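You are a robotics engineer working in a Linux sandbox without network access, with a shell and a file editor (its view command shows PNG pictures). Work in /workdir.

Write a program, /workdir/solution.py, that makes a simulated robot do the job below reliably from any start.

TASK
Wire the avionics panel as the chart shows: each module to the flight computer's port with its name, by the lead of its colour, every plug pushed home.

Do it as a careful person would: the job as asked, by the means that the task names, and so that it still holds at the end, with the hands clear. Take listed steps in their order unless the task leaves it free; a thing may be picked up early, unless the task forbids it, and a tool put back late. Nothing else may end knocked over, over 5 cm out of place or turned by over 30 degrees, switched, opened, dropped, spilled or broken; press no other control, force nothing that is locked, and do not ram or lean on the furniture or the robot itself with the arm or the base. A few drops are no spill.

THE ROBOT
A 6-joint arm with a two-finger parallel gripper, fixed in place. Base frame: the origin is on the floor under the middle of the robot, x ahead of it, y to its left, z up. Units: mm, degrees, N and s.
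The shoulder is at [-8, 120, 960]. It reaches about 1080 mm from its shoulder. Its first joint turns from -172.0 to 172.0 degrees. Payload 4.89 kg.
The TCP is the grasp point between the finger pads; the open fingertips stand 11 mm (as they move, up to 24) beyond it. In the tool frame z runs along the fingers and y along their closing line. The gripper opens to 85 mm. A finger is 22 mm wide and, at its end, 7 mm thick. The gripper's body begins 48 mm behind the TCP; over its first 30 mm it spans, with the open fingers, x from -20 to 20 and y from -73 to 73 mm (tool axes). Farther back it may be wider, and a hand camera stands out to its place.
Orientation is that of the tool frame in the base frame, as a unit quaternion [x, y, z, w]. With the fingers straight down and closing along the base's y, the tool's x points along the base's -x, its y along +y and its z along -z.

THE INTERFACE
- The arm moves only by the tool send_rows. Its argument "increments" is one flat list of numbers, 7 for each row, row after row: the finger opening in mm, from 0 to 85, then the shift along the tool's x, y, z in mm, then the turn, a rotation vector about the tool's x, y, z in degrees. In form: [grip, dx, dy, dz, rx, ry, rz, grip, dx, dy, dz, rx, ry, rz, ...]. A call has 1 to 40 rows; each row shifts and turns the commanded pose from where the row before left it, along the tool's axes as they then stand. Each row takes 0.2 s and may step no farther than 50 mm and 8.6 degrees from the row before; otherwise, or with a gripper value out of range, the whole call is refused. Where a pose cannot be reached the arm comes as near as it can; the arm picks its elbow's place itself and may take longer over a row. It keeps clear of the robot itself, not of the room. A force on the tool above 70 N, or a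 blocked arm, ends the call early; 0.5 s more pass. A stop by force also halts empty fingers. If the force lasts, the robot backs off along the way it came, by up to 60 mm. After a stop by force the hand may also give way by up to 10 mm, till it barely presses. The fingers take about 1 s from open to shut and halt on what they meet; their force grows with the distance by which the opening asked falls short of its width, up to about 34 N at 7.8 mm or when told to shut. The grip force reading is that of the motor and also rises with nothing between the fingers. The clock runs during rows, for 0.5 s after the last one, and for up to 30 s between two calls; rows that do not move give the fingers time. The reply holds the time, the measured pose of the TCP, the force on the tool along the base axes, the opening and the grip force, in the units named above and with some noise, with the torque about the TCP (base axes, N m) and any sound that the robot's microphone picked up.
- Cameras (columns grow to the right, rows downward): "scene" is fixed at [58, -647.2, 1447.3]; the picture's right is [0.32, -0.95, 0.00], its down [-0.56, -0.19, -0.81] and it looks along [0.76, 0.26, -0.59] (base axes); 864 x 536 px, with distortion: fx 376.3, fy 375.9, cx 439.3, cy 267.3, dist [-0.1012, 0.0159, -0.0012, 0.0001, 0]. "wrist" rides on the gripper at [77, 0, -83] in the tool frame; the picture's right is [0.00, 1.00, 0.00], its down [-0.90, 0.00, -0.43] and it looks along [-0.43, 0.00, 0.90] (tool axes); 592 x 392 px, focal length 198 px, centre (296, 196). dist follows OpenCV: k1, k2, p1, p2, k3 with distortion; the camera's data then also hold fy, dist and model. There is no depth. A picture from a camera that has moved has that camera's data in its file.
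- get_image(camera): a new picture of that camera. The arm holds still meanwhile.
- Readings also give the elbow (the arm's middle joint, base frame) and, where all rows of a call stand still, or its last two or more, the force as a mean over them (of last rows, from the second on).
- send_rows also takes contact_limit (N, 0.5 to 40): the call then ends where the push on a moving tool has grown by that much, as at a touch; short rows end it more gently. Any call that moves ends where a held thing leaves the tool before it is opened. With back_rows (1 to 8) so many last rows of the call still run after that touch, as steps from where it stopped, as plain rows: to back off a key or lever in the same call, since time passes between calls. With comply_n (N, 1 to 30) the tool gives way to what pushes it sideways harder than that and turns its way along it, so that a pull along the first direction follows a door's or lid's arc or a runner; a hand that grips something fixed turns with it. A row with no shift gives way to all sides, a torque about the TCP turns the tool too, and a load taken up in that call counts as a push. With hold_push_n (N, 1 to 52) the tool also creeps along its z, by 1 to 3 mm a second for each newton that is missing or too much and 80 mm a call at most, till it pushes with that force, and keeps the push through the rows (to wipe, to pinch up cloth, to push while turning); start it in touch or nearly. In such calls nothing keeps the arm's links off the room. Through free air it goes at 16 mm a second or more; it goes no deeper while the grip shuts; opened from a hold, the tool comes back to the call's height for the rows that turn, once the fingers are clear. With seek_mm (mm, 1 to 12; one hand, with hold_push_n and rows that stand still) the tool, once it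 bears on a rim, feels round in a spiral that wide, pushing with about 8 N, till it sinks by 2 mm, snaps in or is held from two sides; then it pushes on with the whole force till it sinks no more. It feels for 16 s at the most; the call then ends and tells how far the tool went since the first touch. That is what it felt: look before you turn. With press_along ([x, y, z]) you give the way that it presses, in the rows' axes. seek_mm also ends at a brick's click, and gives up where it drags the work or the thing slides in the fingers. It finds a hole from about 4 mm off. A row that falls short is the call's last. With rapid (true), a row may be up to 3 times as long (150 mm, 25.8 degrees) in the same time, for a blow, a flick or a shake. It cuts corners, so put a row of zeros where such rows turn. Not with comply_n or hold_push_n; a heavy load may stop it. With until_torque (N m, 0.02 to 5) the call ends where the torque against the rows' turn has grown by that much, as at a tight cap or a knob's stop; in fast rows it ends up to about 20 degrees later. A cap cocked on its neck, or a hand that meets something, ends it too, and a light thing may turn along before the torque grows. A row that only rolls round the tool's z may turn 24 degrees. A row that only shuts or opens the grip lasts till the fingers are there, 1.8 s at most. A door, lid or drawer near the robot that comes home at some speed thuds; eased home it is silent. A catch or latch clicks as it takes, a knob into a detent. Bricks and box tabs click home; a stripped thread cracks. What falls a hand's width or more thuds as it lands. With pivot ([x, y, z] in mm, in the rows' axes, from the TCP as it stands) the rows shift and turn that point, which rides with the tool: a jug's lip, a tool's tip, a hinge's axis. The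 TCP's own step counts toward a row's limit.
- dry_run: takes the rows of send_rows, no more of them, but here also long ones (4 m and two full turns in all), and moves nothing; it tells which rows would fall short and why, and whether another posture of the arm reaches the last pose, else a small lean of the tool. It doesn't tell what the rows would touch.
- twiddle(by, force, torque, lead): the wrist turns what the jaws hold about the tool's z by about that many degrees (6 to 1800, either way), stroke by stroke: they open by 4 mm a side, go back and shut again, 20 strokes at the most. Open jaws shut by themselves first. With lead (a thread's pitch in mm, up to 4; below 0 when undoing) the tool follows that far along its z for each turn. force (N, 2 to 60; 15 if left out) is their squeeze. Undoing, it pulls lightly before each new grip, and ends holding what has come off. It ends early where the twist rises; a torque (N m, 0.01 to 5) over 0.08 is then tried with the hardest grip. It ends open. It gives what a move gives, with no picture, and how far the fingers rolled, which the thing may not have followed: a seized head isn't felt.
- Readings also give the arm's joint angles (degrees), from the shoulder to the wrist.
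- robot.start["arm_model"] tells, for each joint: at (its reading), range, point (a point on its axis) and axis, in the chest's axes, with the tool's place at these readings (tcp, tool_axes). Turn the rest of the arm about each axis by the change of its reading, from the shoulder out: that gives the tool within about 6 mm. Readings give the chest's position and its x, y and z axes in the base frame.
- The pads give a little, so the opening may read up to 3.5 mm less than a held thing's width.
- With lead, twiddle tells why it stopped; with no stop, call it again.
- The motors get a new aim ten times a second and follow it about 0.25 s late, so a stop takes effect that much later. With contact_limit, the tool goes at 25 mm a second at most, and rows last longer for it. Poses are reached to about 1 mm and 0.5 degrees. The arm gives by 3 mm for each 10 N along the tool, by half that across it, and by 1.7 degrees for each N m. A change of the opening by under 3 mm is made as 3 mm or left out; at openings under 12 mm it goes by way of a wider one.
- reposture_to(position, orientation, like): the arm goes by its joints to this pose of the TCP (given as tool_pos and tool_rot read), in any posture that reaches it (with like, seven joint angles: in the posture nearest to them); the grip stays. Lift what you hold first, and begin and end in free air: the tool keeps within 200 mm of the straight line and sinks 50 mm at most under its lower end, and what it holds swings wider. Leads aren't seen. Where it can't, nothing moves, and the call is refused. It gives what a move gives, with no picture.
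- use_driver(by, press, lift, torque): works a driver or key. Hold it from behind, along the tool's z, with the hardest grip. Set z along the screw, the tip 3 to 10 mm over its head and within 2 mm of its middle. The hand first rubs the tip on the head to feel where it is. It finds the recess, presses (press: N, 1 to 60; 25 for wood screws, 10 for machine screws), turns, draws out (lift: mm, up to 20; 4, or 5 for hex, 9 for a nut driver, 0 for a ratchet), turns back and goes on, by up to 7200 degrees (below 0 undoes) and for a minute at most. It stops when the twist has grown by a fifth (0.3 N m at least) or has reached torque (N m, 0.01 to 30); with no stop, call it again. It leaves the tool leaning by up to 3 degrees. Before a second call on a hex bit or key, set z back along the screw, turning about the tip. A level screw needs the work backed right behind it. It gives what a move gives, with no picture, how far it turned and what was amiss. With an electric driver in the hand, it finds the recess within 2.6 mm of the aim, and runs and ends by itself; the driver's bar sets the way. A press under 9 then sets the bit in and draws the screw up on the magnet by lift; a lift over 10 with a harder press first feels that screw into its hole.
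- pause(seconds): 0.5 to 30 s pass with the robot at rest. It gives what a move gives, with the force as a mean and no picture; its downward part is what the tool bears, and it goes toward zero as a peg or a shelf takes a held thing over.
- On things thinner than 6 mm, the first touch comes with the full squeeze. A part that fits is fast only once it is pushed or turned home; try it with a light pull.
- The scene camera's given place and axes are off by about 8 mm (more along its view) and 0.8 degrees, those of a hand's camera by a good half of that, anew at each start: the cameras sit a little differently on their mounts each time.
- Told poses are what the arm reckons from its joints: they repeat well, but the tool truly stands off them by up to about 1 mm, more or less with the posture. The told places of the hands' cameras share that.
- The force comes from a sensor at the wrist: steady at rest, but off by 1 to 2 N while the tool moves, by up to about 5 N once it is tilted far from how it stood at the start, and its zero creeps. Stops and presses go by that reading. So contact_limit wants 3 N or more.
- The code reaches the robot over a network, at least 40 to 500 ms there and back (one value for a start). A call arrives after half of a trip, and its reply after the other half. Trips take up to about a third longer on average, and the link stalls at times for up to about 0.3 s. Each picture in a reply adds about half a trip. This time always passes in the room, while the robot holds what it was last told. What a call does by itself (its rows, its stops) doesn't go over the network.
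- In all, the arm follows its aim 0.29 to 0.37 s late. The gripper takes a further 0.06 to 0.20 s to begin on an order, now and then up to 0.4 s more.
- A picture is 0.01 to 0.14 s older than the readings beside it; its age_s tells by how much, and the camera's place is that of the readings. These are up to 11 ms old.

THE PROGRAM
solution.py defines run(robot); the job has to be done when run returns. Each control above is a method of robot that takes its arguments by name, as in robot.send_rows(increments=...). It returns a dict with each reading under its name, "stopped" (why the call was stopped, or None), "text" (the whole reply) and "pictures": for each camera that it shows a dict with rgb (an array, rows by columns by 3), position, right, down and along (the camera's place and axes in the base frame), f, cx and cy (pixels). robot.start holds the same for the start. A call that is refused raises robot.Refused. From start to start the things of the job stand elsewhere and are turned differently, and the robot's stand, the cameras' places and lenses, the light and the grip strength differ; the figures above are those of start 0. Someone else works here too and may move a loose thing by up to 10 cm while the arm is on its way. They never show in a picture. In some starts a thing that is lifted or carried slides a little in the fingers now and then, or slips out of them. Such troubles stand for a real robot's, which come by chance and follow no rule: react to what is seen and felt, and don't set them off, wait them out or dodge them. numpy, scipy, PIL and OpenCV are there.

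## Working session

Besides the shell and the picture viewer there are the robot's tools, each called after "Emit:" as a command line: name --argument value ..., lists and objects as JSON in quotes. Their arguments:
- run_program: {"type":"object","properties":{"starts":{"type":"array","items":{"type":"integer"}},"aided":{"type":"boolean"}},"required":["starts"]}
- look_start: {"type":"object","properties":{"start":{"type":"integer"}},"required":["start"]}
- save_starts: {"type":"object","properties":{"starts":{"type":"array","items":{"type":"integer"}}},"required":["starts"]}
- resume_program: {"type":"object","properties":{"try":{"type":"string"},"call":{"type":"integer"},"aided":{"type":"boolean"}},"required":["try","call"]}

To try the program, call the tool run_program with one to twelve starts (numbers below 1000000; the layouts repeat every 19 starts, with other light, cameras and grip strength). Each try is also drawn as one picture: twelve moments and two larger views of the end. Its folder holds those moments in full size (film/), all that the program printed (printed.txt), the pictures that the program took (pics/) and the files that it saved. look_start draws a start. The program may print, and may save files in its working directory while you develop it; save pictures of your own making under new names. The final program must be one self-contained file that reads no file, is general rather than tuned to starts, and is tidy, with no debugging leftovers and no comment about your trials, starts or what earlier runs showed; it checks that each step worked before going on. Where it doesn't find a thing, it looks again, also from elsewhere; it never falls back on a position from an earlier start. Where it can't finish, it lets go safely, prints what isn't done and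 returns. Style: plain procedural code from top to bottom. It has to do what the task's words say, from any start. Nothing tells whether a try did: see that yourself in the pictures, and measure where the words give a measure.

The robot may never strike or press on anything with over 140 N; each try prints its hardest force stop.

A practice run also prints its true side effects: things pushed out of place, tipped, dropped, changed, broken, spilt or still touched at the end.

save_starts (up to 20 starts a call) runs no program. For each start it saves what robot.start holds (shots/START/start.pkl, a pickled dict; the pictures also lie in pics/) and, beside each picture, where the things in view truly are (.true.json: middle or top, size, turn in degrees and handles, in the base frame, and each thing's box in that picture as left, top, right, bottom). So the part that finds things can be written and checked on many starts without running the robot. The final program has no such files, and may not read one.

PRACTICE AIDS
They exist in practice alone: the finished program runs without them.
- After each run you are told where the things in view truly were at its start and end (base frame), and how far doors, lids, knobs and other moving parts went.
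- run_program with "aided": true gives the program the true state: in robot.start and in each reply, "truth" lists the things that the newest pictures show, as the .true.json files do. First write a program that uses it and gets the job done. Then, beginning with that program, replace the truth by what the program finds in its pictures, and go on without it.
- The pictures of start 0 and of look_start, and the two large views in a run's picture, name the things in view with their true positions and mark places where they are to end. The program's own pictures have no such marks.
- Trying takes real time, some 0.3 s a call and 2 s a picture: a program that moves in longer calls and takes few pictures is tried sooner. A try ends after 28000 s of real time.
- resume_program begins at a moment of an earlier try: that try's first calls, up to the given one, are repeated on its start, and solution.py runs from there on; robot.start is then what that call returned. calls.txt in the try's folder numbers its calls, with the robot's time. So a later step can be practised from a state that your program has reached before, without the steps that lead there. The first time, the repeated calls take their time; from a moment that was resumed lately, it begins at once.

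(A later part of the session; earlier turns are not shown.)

```bash
cd /workdir/runs; python3 - <<'E'
import glob,os
from PIL import Image,ImageDraw
def row(d,first):
    nums=sorted(int(os.path.basename(p)[:3]) for p in glob.glob(d+'/pics/*_wrist.png'))
    b=max(n for n in nums if n<first); a=[n for n in nums if n>first][:3]
    return [(d,n) for n in [b]+a]
def sheet(rows,name):
    W,H=470,311
    im=Image.new('RGB',(W*4,H*len(rows)))
    for r,(d,f) in enumerate(rows):
        for c,(d,n) in enumerate(row(d,f)):
            p=Image.open(f'{d}/pics/{n:03d}_wrist.png').convert('RGB').resize((W,H),Image.LANCZOS)
            ImageDraw.Draw(p).text((3,3),f'{d} {n}',fill=(255,0,255))
            im.paste(p,(c*W,r*H))
    im.save(name)
sheet([('045_start211',50),('045_start211',71),('045_start211',83),('045_start217',100)],'/tmp/ma.png')
sheet([('044_start200',270),('044_start202',25),('044_start202',94),('044_start206',221),('044_start209',50)],'/tmp/mb.png')
E
```

```text
(no output)
```

View /tmp/ma.png

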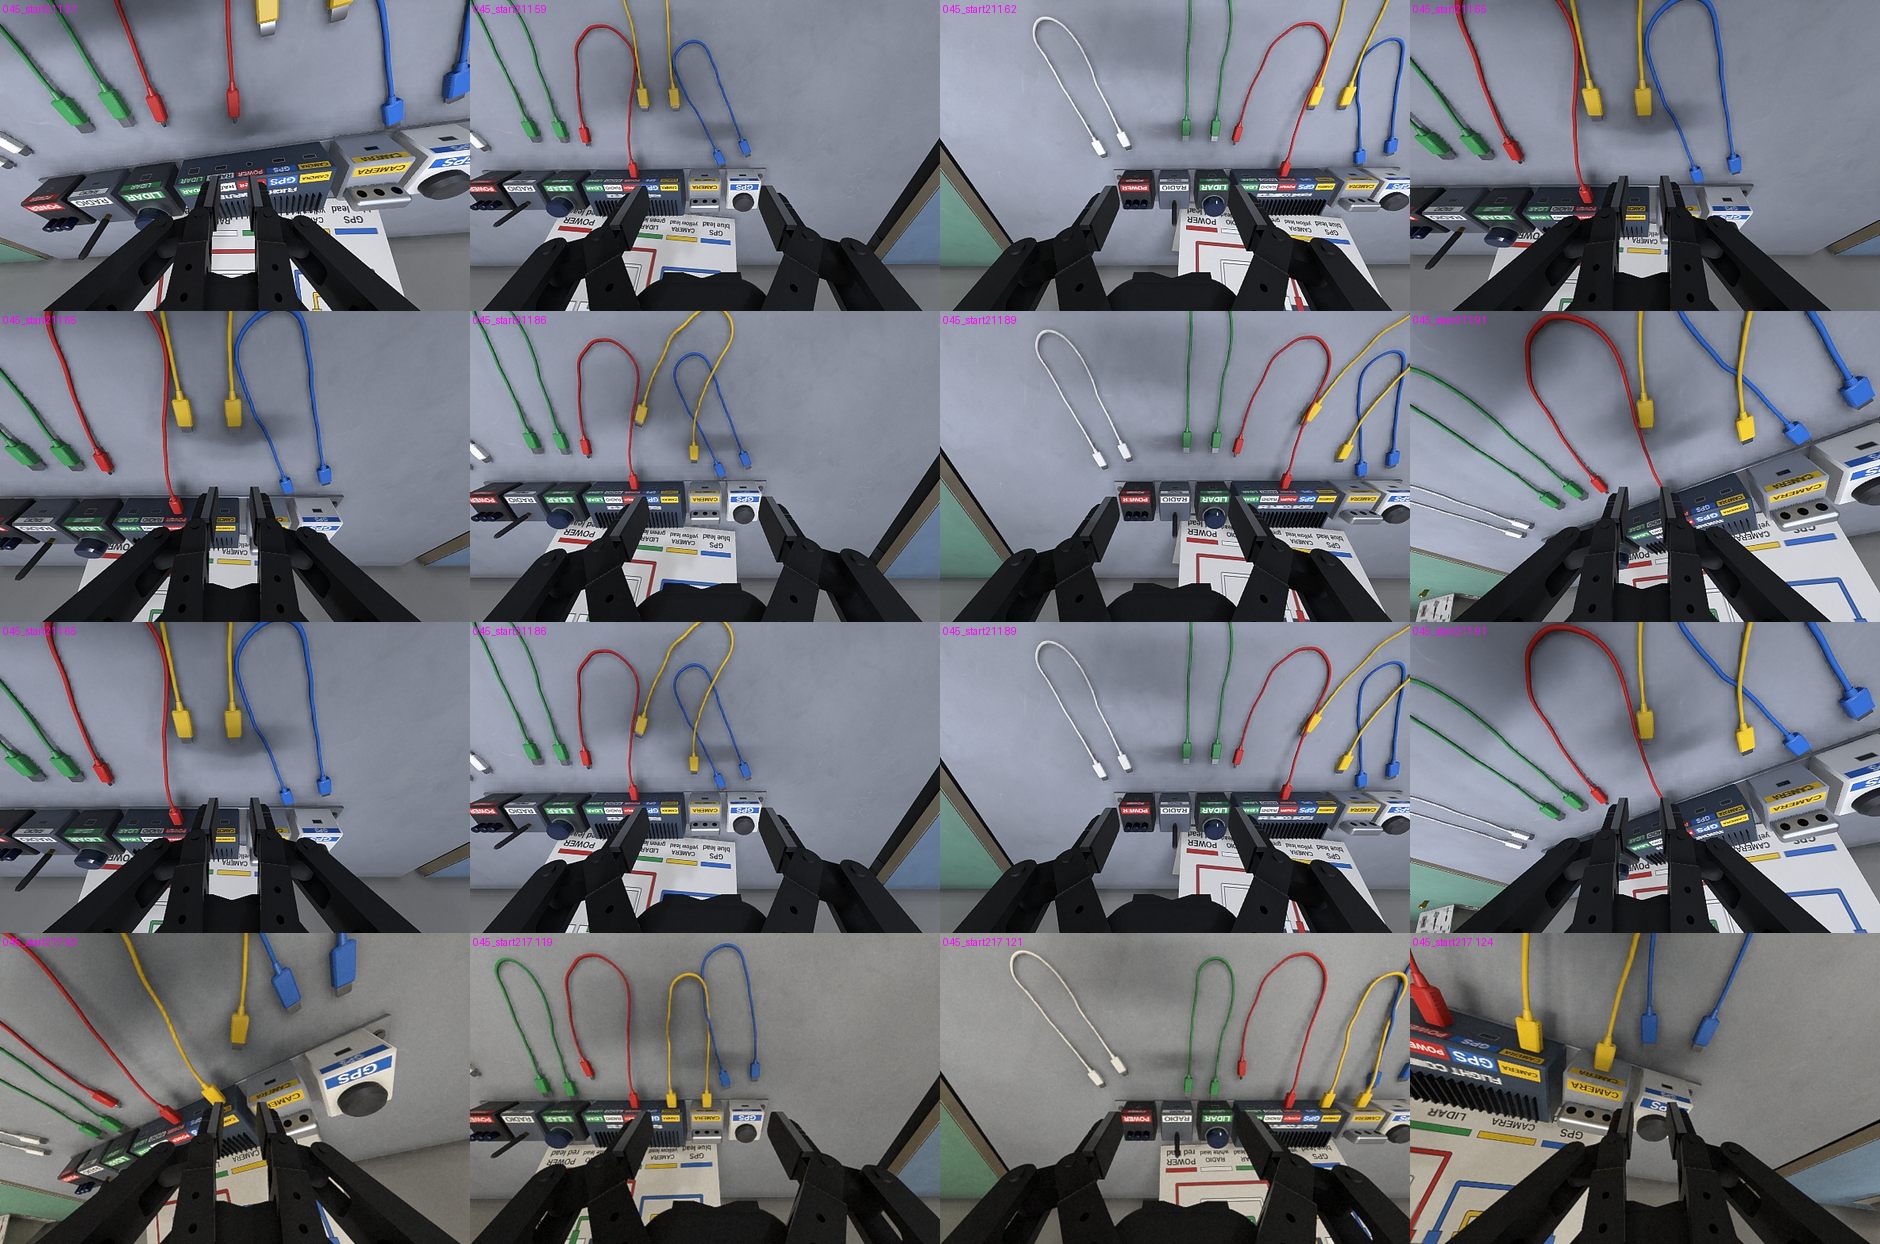

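View /tmp/mb.png

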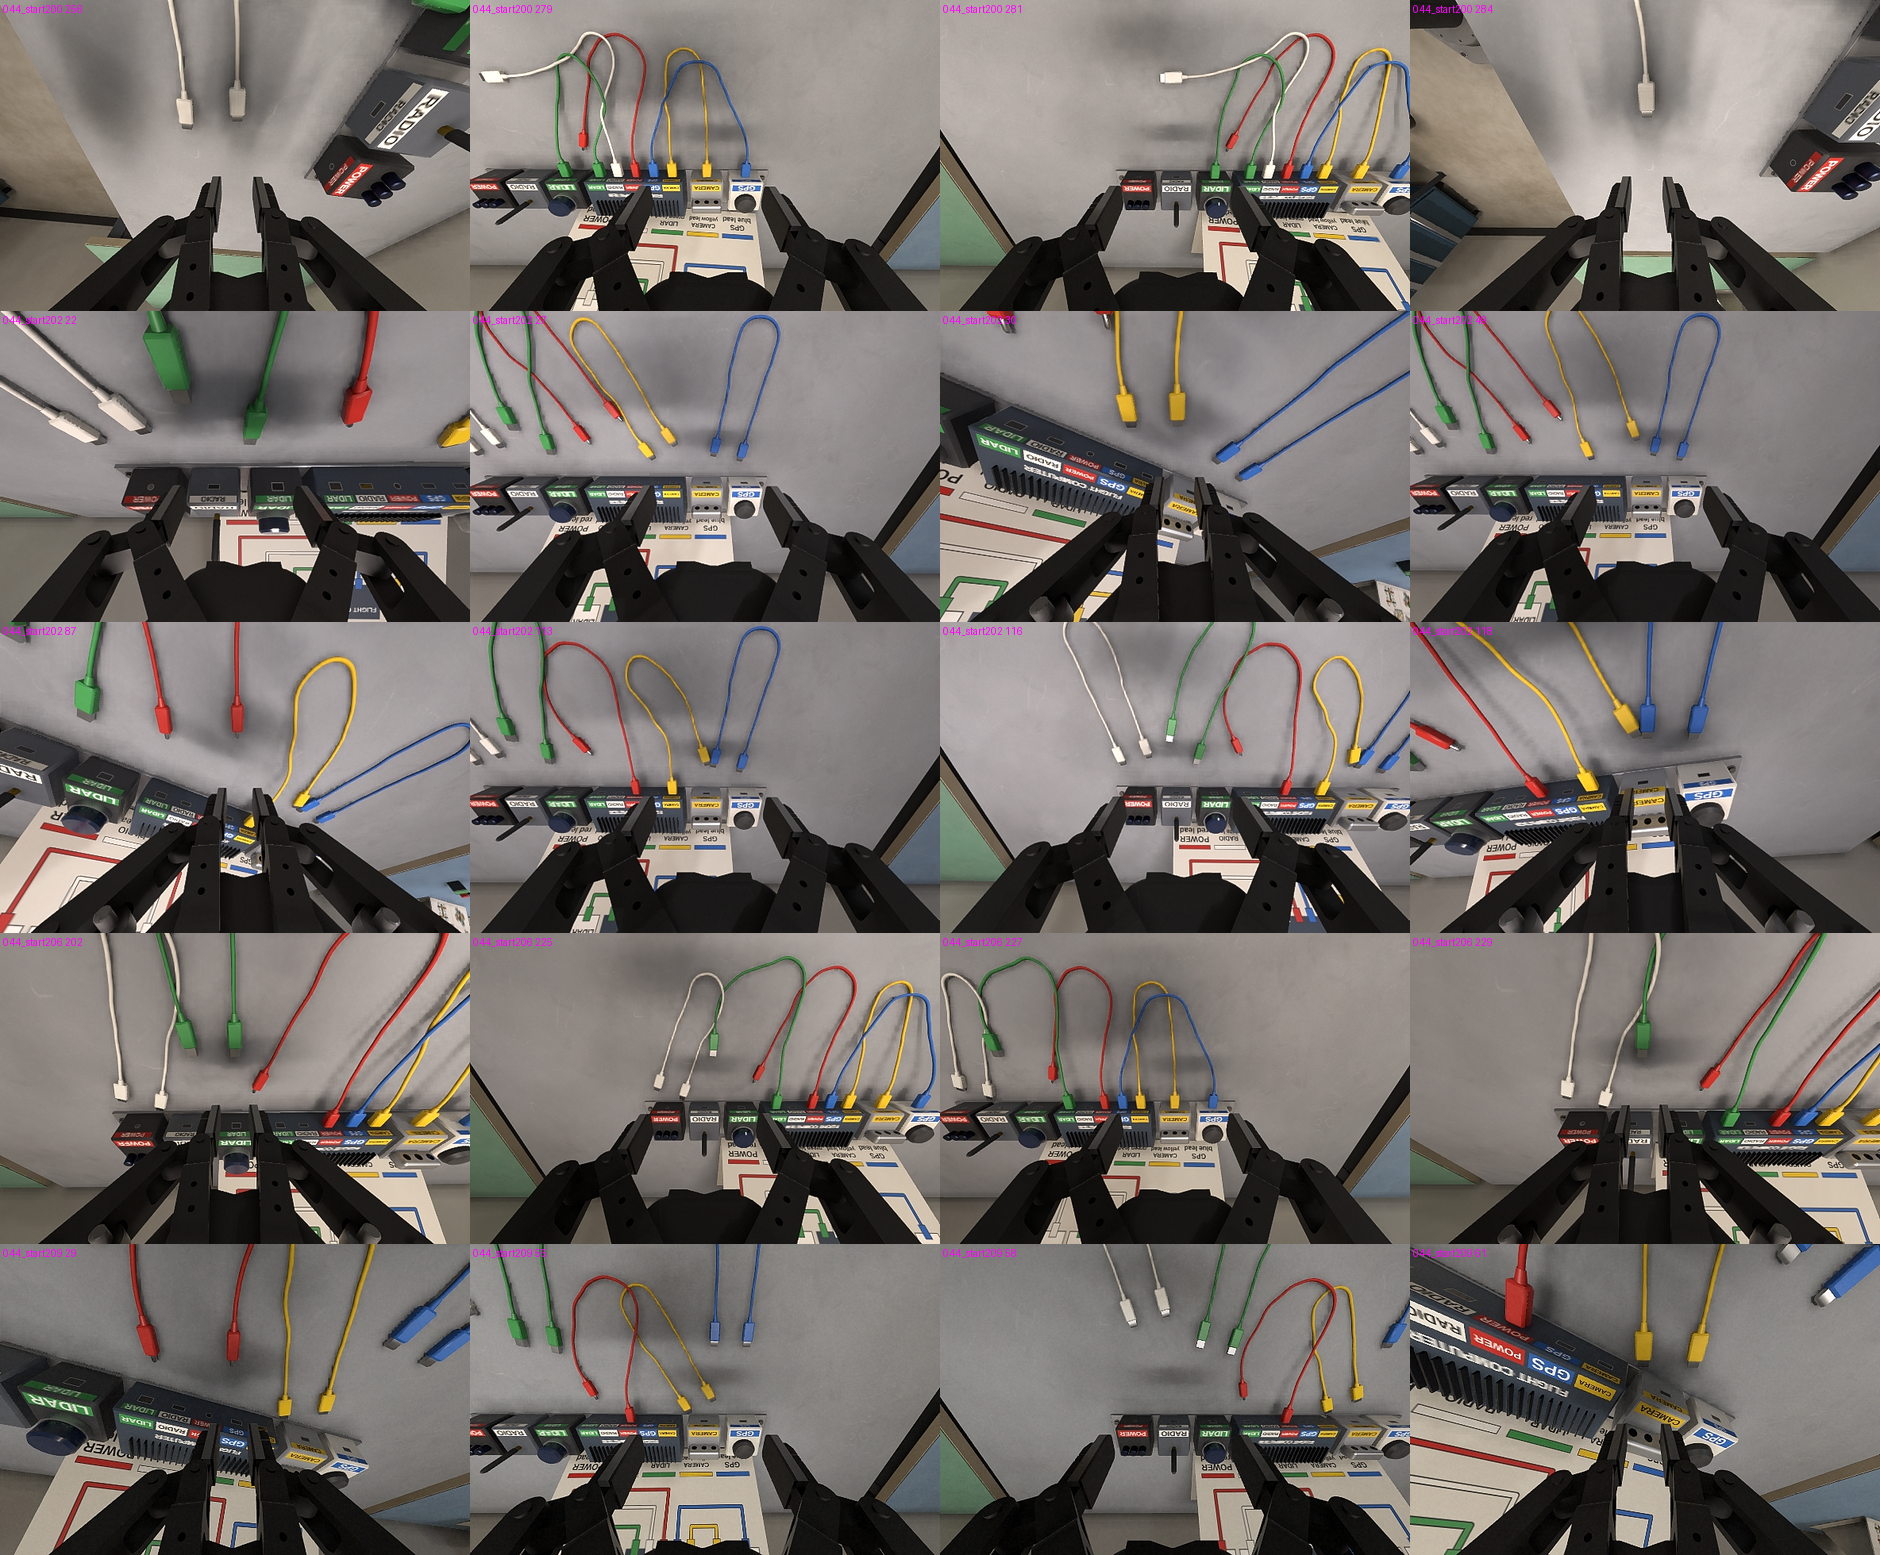

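```bash
cd /workdir/runs; python3 - <<'E'
import glob,os
from PIL import Image,ImageDraw
def row(d,k):
    nums=sorted(int(os.path.basename(p)[:3]) for p in glob.glob(d+'/pics/*_wrist.png'))[1:]
    return [(d,n) for n in nums[k-1:k+3]]
def sheet(rows,name):
    W,H=470,311
    im=Image.new('RGB',(W*4,H*len(rows)))
    for r,(d,f) in enumerate(rows):
        for c,(d,n) in enumerate(row(d,f)):
            p=Image.open(f'{d}/pics/{n:03d}_wrist.png').convert('RGB').resize((W,H),Image.LANCZOS)
            ImageDraw.Draw(p).text((3,3),f'{d} {n}',fill=(255,0,255))
            im.paste(p,(c*W,r*H))
    im.save(name)
sheet([('045_start211',15),('045_start211',18),('045_start211',21),('044_start200',42),('044_start209',15),('044_start206',36)],'/tmp/ma.png')
E
```

```text
(no output)
```

View /tmp/ma.png

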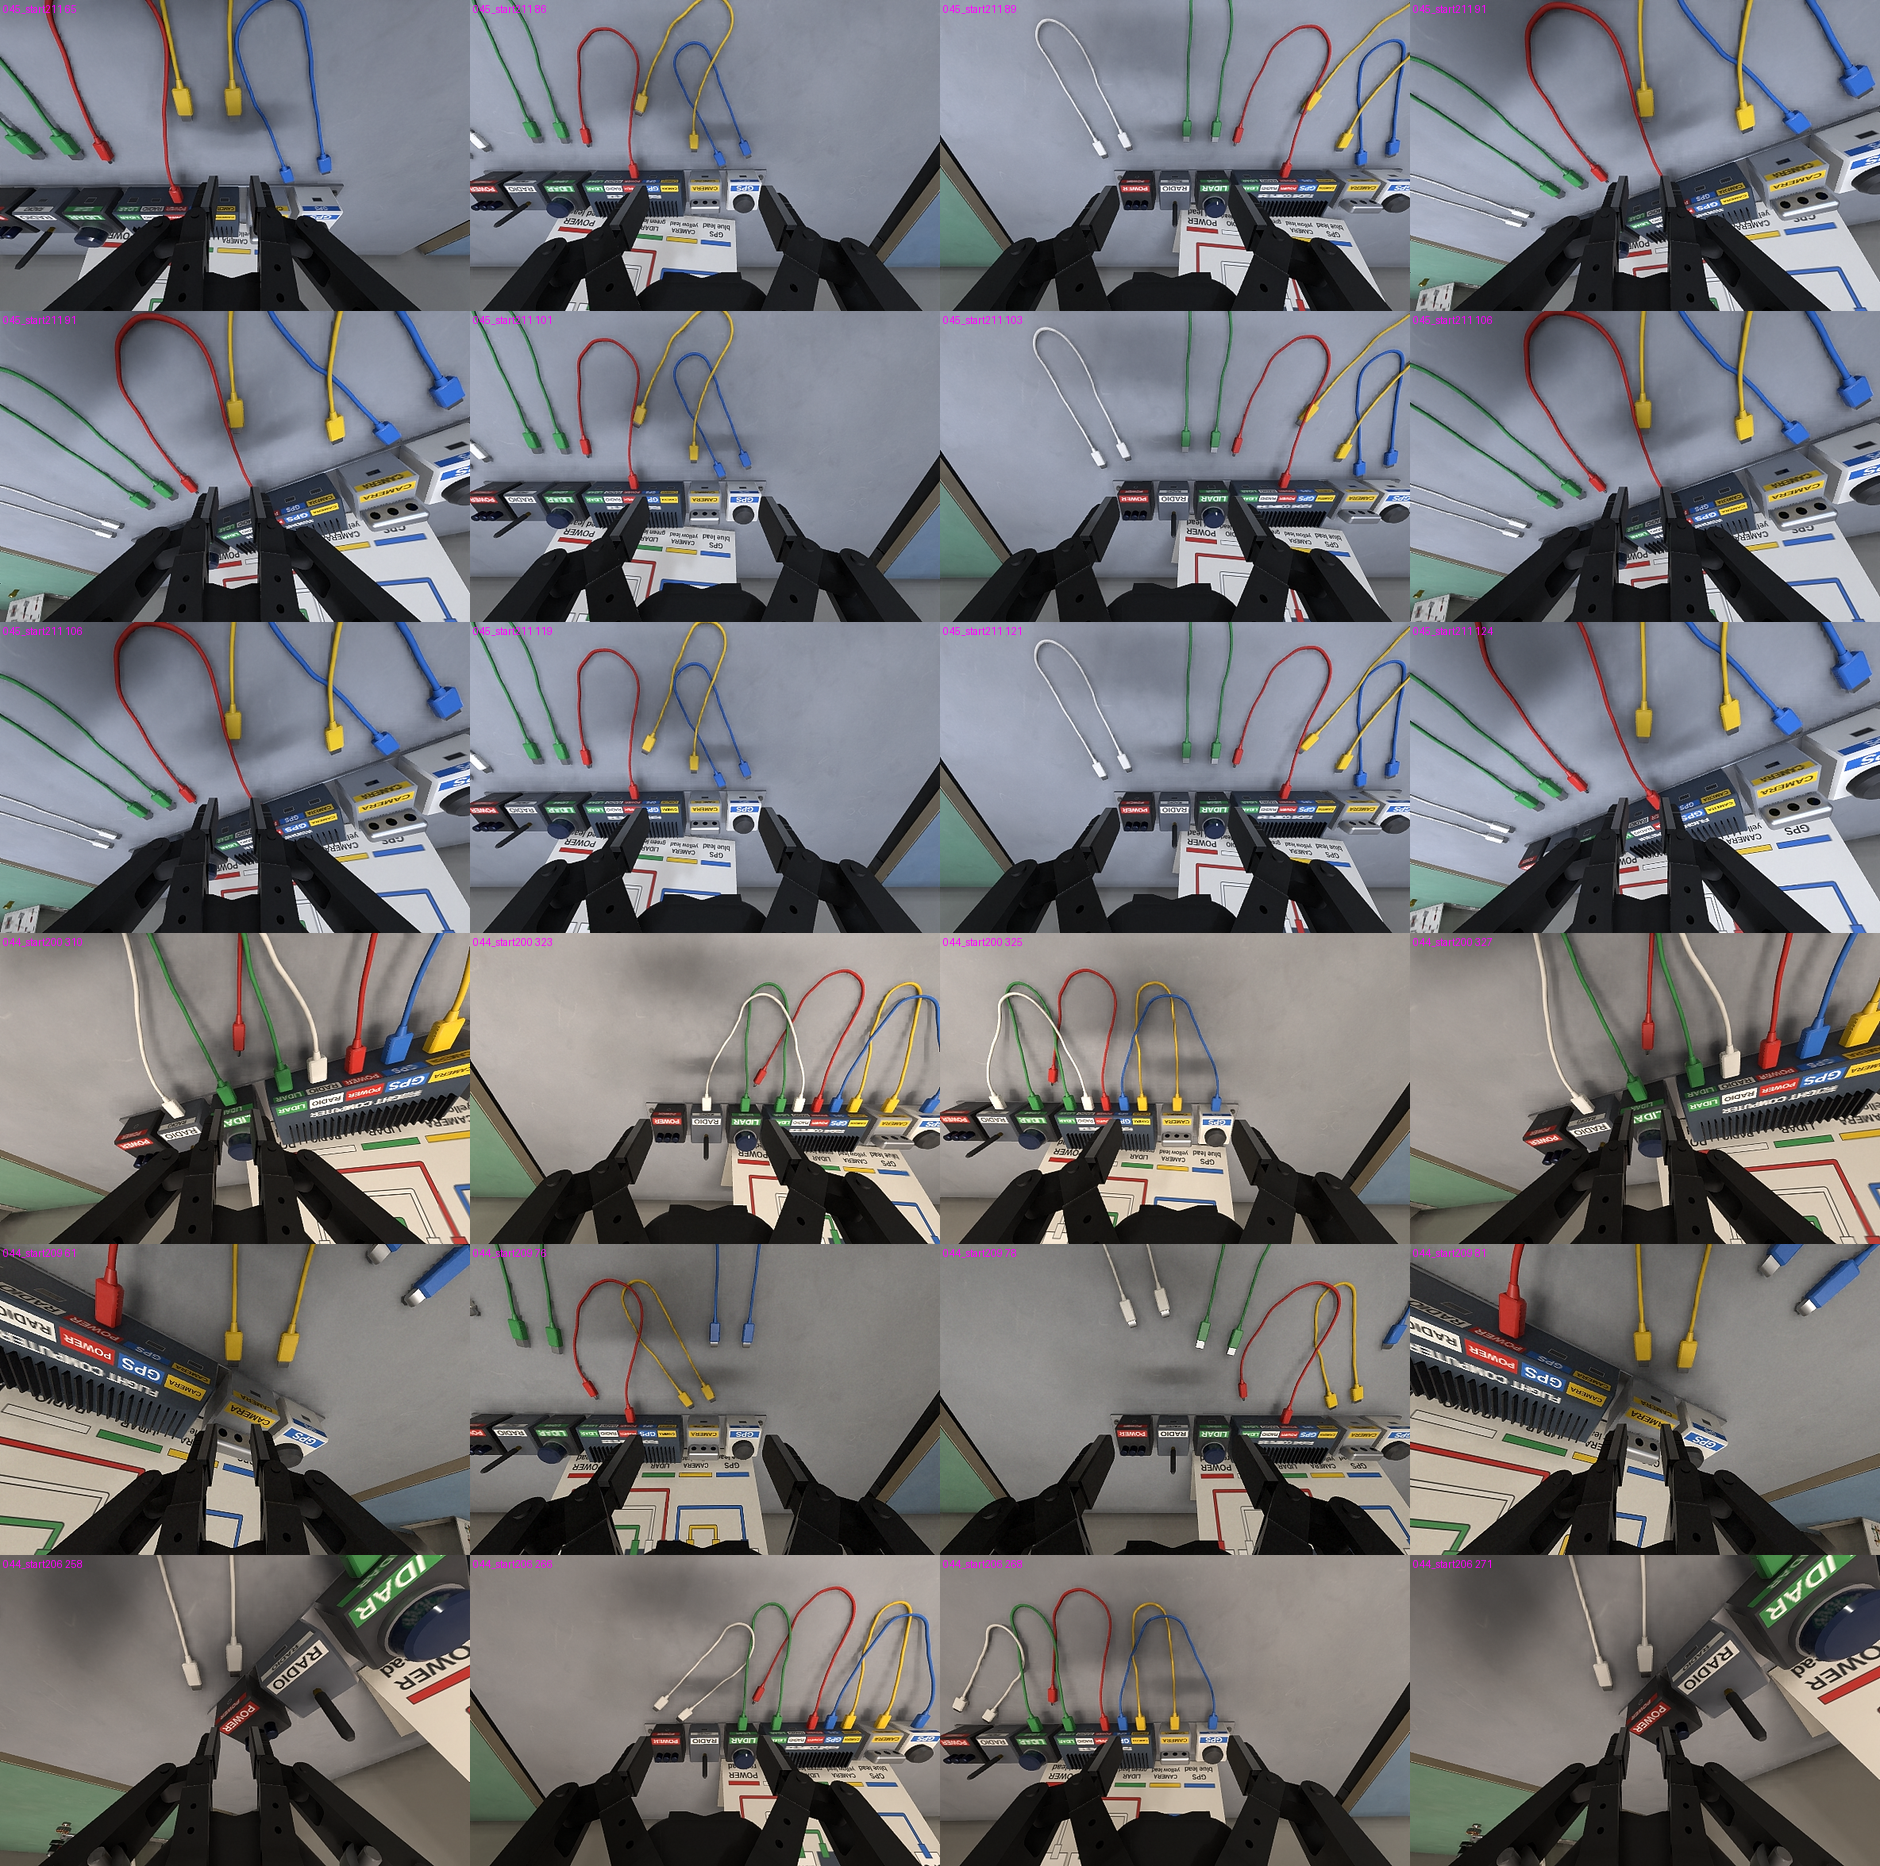

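```bash
cd /workdir; cp solution.py dev/final_solution.py; printf 'def run(robot):\n    print(robot.start["text"][:700])\n' > solution.py; sed -n 50,60p runs/044_start209/calls.txt; sed -n 270,280p runs/044_start200/calls.txt
```

```text
50 89.7 s send_rows
51 92.5 s send_rows
52 95.1 s send_rows
53 96.1 s send_rows
54 97.8 s send_rows
55 99.5 s send_rows
56 101.3 s send_rows
57 103.0 s send_rows
58 104.6 s send_rows
59 105.8 s send_rows
60 107.7 s send_rows
270 561.8 s send_rows
271 564.6 s send_rows
272 567.2 s send_rows
273 568.2 s send_rows
274 570.0 s send_rows
275 571.0 s send_rows
276 572.6 s send_rows
277 574.4 s send_rows
278 575.8 s send_rows
279 577.0 s send_rows
280 579.1 s send_rows
```

Emit:
resume_program --try "044_start209" --call 57

```text
start 209: the program ran to its end; ended at 103 s after 0 calls; force stops 0; side effects: none; picture: runs/046_start209/film.png
truly, at the start (base frame, mm): blue lead middle [500.0, 224.0, 742.0]; blue plug middle [625.0, 251.0, 745.0], turned -91.0 degrees; blue plug middle [625.0, 195.0, 745.0], turned -91.0 degrees; yellow lead middle [637.0, 103.0, 743.0]; yellow plug middle [733.0, 188.0, 745.0], turned -61.0 degrees; yellow plug middle [760.0, 140.0, 745.0], turned -61.0 degrees; green lead middle [506.0, -78.0, 743.0]; green plug middle [636.0, -75.0, 746.0], turned -101.0 degrees; green plug middle [625.0, -130.0, 746.0], turned -101.0 degrees; white lead middle [467.0, -257.0, 742.0]; white plug middle [580.0, -195.0, 745.0], turned -74.0 degrees; white plug middle [595.0, -249.0, 745.0], turned -74.0 degrees; red lead middle [589.0, -15.0, 743.0]; red plug middle [703.0, 41.0, 746.0], turned -73.0 degrees; red plug middle [728.0, -41.0, 746.0], turned -73.0 degrees
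truly, at the end (base frame, mm): blue lead middle [500.0, 224.0, 742.0]; blue plug middle [625.0, 251.0, 745.0], turned -91.0 degrees; blue plug middle [625.0, 195.0, 745.0], turned -91.0 degrees; yellow lead middle [632.0, 105.0, 743.0]; yellow plug middle [733.0, 188.0, 745.0], turned -61.0 degrees; yellow plug middle [749.0, 144.0, 745.0], turned -57.0 degrees; green lead middle [506.0, -78.0, 743.0]; green plug middle [636.0, -75.0, 746.0], turned -101.0 degrees; green plug middle [625.0, -130.0, 746.0], turned -101.0 degrees; white lead middle [467.0, -257.0, 742.0]; white plug middle [580.0, -195.0, 745.0], turned -74.0 degrees; white plug middle [595.0, -249.0, 745.0], turned -74.0 degrees; red lead middle [628.0, 20.0, 751.0]; red plug middle [770.0, 38.0, 774.0], turned -90.0 degrees; red plug middle [728.0, -41.0, 746.0], turned -74.0 degrees; wiring chart middle [974.0, 81.0, 873.0], turned -89.0 degrees
clock: 103.0
tool_pos: [726.8, 133.1, 818.9]
tool_rot: [-0.257, 0.958, 0.033, 0.125]
ft_force: [0.6, -0.2, 0.0]
mean force: [0.68, 0.17, 0.14]
torque: [0.03, 0.07, 0.04]
width: 32.8
grasp_force: 0.2
joint angles: [-3.0, 33.9, 0.0, 102.2, 148.7, 82.0, -32.2]
elbow: [297.0, -5.1, 1313.1]
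joints allow a turn about the tool's z of: [200.0, -140.0]
chest position: [0.0, 0.0, 960.1]
chest axes: [[1.0, 0.0, 0.0], [0.0, 1.0, 0.0], [0.0, 0.0, 1.0]]
```

Emit:
resume_program --try "044_start200" --call 277

```text
start 200: the program ran to its end; ended at 574 s after 0 calls; force stops 0; side effects: none; picture: runs/047_start200/film.png
truly, at the start (base frame, mm): blue lead middle [780.0, 406.0, 743.0]; blue plug middle [904.0, 376.0, 745.0], turned -116.0 degrees; blue plug middle [879.0, 325.0, 745.0], turned -116.0 degrees; yellow lead middle [710.0, 179.0, 744.0]; yellow plug middle [838.0, 208.0, 745.0], turned -85.0 degrees; yellow plug middle [830.0, 158.0, 745.0], turned -86.0 degrees; green lead middle [710.0, -137.0, 744.0]; green plug middle [813.0, -56.0, 746.0], turned -64.0 degrees; green plug middle [835.0, -107.0, 746.0], turned -63.0 degrees; white lead middle [666.0, -158.0, 744.0]; white plug middle [799.0, -176.0, 745.0], turned -106.0 degrees; white plug middle [765.0, -227.0, 745.0], turned -109.0 degrees; red lead middle [769.0, 99.0, 743.0]; red plug middle [904.0, 109.0, 746.0], turned -103.0 degrees; red plug middle [883.0, 26.0, 746.0], turned -105.0 degrees
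truly, at the end (base frame, mm): blue lead middle [802.0, 213.0, 760.0]; blue plug middle [919.0, 304.0, 774.0], turned -90.0 degrees; blue plug middle [920.0, 124.0, 774.0], turned -90.0 degrees; yellow lead middle [796.0, 191.0, 757.0]; yellow plug middle [920.0, 228.0, 774.0], turned -90.0 degrees; yellow plug middle [920.0, 160.0, 774.0], turned -90.0 degrees; green lead middle [797.0, -23.0, 755.0]; green plug middle [922.0, 16.0, 774.0], turned -90.0 degrees; green plug middle [921.0, -52.0, 774.0], turned -90.0 degrees; white lead middle [802.0, -36.0, 759.0]; white plug middle [920.0, 52.0, 774.0], turned -90.0 degrees; red lead middle [775.0, 68.0, 749.0]; red plug middle [920.0, 88.0, 774.0], turned -90.0 degrees; red plug middle [872.0, -24.0, 746.0], turned -111.0 degrees; wiring chart middle [1136.0, 133.0, 873.0], turned -95.0 degrees
clock: 574.4
tool_pos: [862.1, -18.2, 816.5]
tool_rot: [0.174, 0.985, -0.001, 0.0]
ft_force: [-0.2, -0.6, 0.0]
mean force: [-0.13, -0.37, -0.2]
torque: [0.09, -0.04, -0.04]
width: 28.8
grasp_force: 0.1
joint angles: [-10.9, 52.0, 0.0, 62.7, 114.7, 90.1, 9.2]
elbow: [390.1, -55.9, 1221.9]
joints allow a turn about the tool's z of: [160.0, -180.0]
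chest position: [-0.1, -0.0, 959.9]
chest axes: [[1.0, 0.0, 0.0], [0.0, 1.0, 0.0], [0.0, 0.0, 1.0]]
```

Emit:
resume_program --try "044_start209" --call 56

```text
start 209: the program ran to its end; ended at 101 s after 0 calls; force stops 0; side effects: none; picture: runs/048_start209/film.png
truly, at the start (base frame, mm): blue lead middle [500.0, 224.0, 742.0]; blue plug middle [625.0, 251.0, 745.0], turned -91.0 degrees; blue plug middle [625.0, 195.0, 745.0], turned -91.0 degrees; yellow lead middle [637.0, 103.0, 743.0]; yellow plug middle [733.0, 188.0, 745.0], turned -61.0 degrees; yellow plug middle [760.0, 140.0, 745.0], turned -61.0 degrees; green lead middle [506.0, -78.0, 743.0]; green plug middle [636.0, -75.0, 746.0], turned -101.0 degrees; green plug middle [625.0, -130.0, 746.0], turned -101.0 degrees; white lead middle [467.0, -257.0, 742.0]; white plug middle [580.0, -195.0, 745.0], turned -74.0 degrees; white plug middle [595.0, -249.0, 745.0], turned -74.0 degrees; red lead middle [589.0, -15.0, 743.0]; red plug middle [703.0, 41.0, 746.0], turned -73.0 degrees; red plug middle [728.0, -41.0, 746.0], turned -73.0 degrees
truly, at the end (base frame, mm): blue lead middle [500.0, 224.0, 742.0]; blue plug middle [625.0, 251.0, 745.0], turned -91.0 degrees; blue plug middle [625.0, 195.0, 745.0], turned -91.0 degrees; yellow lead middle [632.0, 105.0, 743.0]; yellow plug middle [733.0, 188.0, 745.0], turned -61.0 degrees; yellow plug middle [749.0, 144.0, 745.0], turned -57.0 degrees; green lead middle [506.0, -78.0, 743.0]; green plug middle [636.0, -75.0, 746.0], turned -101.0 degrees; green plug middle [625.0, -130.0, 746.0], turned -101.0 degrees; white lead middle [467.0, -257.0, 742.0]; white plug middle [580.0, -195.0, 745.0],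 turned -74.0 degrees; white plug middle [595.0, -249.0, 745.0], turned -74.0 degrees; red lead middle [628.0, 20.0, 751.0]; red plug middle [770.0, 38.0, 774.0], turned -90.0 degrees; red plug middle [728.0, -41.0, 746.0], turned -74.0 degrees; wiring chart middle [974.0, 81.0, 873.0], turned -89.0 degrees
clock: 101.3
tool_pos: [726.8, 133.1, 818.9]
tool_rot: [-0.257, 0.958, 0.033, 0.125]
ft_force: [0.4, 0.0, 0.2]
torque: [0.0, 0.06, 0.03]
width: 0.0
grasp_force: 22.7
joint angles: [-3.0, 33.9, 0.0, 102.2, 148.7, 82.0, -32.2]
elbow: [297.0, -5.1, 1313.2]
joints allow a turn about the tool's z of: [200.0, -140.0]
chest position: [0.0, 0.0, 960.1]
chest axes: [[1.0, 0.0, 0.0], [0.0, 1.0, 0.0], [0.0, 0.0, 1.0]]
stopped in row 4: the held thing left the tool; the commanded pose is now the measured one
```

Emit:
resume_program --try "044_start209" --call 54

```text
start 209: the program ran to its end; ended at 98 s after 0 calls; force stops 0; side effects: av yellow lead b is still touched; picture: runs/049_start209/film.png
truly, at the start (base frame, mm): blue lead middle [500.0, 224.0, 742.0]; blue plug middle [625.0, 251.0, 745.0], turned -91.0 degrees; blue plug middle [625.0, 195.0, 745.0], turned -91.0 degrees; yellow lead middle [637.0, 103.0, 743.0]; yellow plug middle [733.0, 188.0, 745.0], turned -61.0 degrees; yellow plug middle [760.0, 140.0, 745.0], turned -61.0 degrees; green lead middle [506.0, -78.0, 743.0]; green plug middle [636.0, -75.0, 746.0], turned -101.0 degrees; green plug middle [625.0, -130.0, 746.0], turned -101.0 degrees; white lead middle [467.0, -257.0, 742.0]; white plug middle [580.0, -195.0, 745.0], turned -74.0 degrees; white plug middle [595.0, -249.0, 745.0], turned -74.0 degrees; red lead middle [589.0, -15.0, 743.0]; red plug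 middle [703.0, 41.0, 746.0], turned -73.0 degrees; red plug middle [728.0, -41.0, 746.0], turned -73.0 degrees
truly, at the end (base frame, mm): blue lead middle [500.0, 224.0, 742.0]; blue plug middle [625.0, 251.0, 745.0], turned -91.0 degrees; blue plug middle [625.0, 195.0, 745.0], turned -91.0 degrees; yellow lead middle [637.0, 103.0, 743.0]; yellow plug middle [733.0, 188.0, 745.0], turned -61.0 degrees; yellow plug middle [760.0, 140.0, 745.0], turned -60.0 degrees; green lead middle [506.0, -78.0, 743.0]; green plug middle [636.0, -75.0, 746.0], turned -101.0 degrees; green plug middle [625.0, -130.0, 746.0], turned -101.0 degrees; white lead middle [467.0, -257.0, 742.0]; white plug middle [580.0, -195.0, 745.0], turned -74.0 degrees; white plug middle [595.0, -249.0, 745.0], turned -74.0 degrees; red lead middle [627.0, 15.0, 751.0]; red plug middle [770.0, 38.0, 774.0], turned -90.0 degrees; wiring chart middle [974.0, 81.0, 873.0], turned -89.0 degrees
clock: 97.8
tool_pos: [746.6, 132.9, 766.3]
tool_rot: [-0.257, 0.957, 0.034, 0.126]
ft_force: [0.9, -0.6, 0.8]
mean force: [0.45, -0.45, 0.84]
torque: [0.05, 0.11, 0.06]
width: 16.8
grasp_force: 30.5
joint angles: [-2.9, 41.1, 0.0, 99.4, 153.1, 82.0, -32.1]
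elbow: [339.0, -7.1, 1280.1]
joints allow a turn about the tool's z of: [200.0, -140.0]
chest position: [0.0, 0.0, 960.1]
chest axes: [[1.0, 0.0, 0.0], [0.0, 1.0, 0.0], [0.0, 0.0, 1.0]]
```

Emit:
resume_program --try "044_start200" --call 276

```text
start 200: the program ran to its end; ended at 573 s after 0 calls; force stops 0; side effects: none; picture: runs/050_start200/film.png
truly, at the start (base frame, mm): blue lead middle [780.0, 406.0, 743.0]; blue plug middle [904.0, 376.0, 745.0], turned -116.0 degrees; blue plug middle [879.0, 325.0, 745.0], turned -116.0 degrees; yellow lead middle [710.0, 179.0, 744.0]; yellow plug middle [838.0, 208.0, 745.0], turned -85.0 degrees; yellow plug middle [830.0, 158.0, 745.0], turned -86.0 degrees; green lead middle [710.0, -137.0, 744.0]; green plug middle [813.0, -56.0, 746.0], turned -64.0 degrees; green plug middle [835.0, -107.0, 746.0], turned -63.0 degrees; white lead middle [666.0, -158.0, 744.0]; white plug middle [799.0, -176.0, 745.0], turned -106.0 degrees; white plug middle [765.0, -227.0, 745.0], turned -109.0 degrees; red lead middle [769.0, 99.0, 743.0]; red plug middle [904.0, 109.0, 746.0], turned -103.0 degrees; red plug middle [883.0, 26.0, 746.0], turned -105.0 degrees
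truly, at the end (base frame, mm): blue lead middle [802.0, 213.0, 760.0]; blue plug middle [919.0, 304.0, 774.0], turned -90.0 degrees; blue plug middle [920.0, 124.0, 774.0], turned -90.0 degrees; yellow lead middle [796.0, 191.0, 757.0]; yellow plug middle [920.0, 228.0, 774.0], turned -90.0 degrees; yellow plug middle [920.0, 160.0, 774.0], turned -90.0 degrees; green lead middle [797.0, -23.0, 755.0]; green plug middle [922.0, 16.0, 774.0], turned -90.0 degrees; green plug middle [921.0, -52.0, 774.0], turned -90.0 degrees; white lead middle [802.0, -36.0, 759.0]; white plug middle [920.0, 52.0, 774.0], turned -90.0 degrees; white plug middle [920.0, -128.0, 774.0], turned -90.0 degrees; red lead middle [775.0, 68.0, 749.0]; red plug middle [920.0, 88.0, 774.0], turned -90.0 degrees; red plug middle [872.0, -24.0, 746.0], turned -111.0 degrees; wiring chart middle [1136.0, 133.0, 873.0], turned -95.0 degrees
clock: 572.6
tool_pos: [862.1, -18.2, 816.4]
tool_rot: [0.174, 0.985, -0.001, 0.0]
ft_force: [-0.4, -0.3, -0.1]
torque: [0.06, -0.05, -0.03]
width: 0.0
grasp_force: 22.6
joint angles: [-10.9, 52.0, 0.0, 62.7, 114.7, 90.1, 9.2]
elbow: [389.9, -55.8, 1222.1]
joints allow a turn about the tool's z of: [160.0, -180.0]
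chest position: [-0.1, -0.0, 959.9]
chest axes: [[1.0, 0.0, 0.0], [0.0, 1.0, 0.0], [0.0, 0.0, 1.0]]
stopped in row 4: the held thing left the tool; the commanded pose is now the measured one
```

```bash
cd /workdir; cp dev/final_solution.py solution.py; cmp solution.py runs/044_start200/solution.py && cmp solution.py runs/045_start777001/solution.py && echo identical; grep -n "open(\|note(\|truth\|pickle\|imwrite" solution.py; wc -l solution.py; cd /tmp && python3 -B -c "import sys; sys.path.insert(0,'/workdir'); import solution; print(solution.run)"
```

```text
identical
1058 solution.py
<function run at 0x7efd7e522a20>
```

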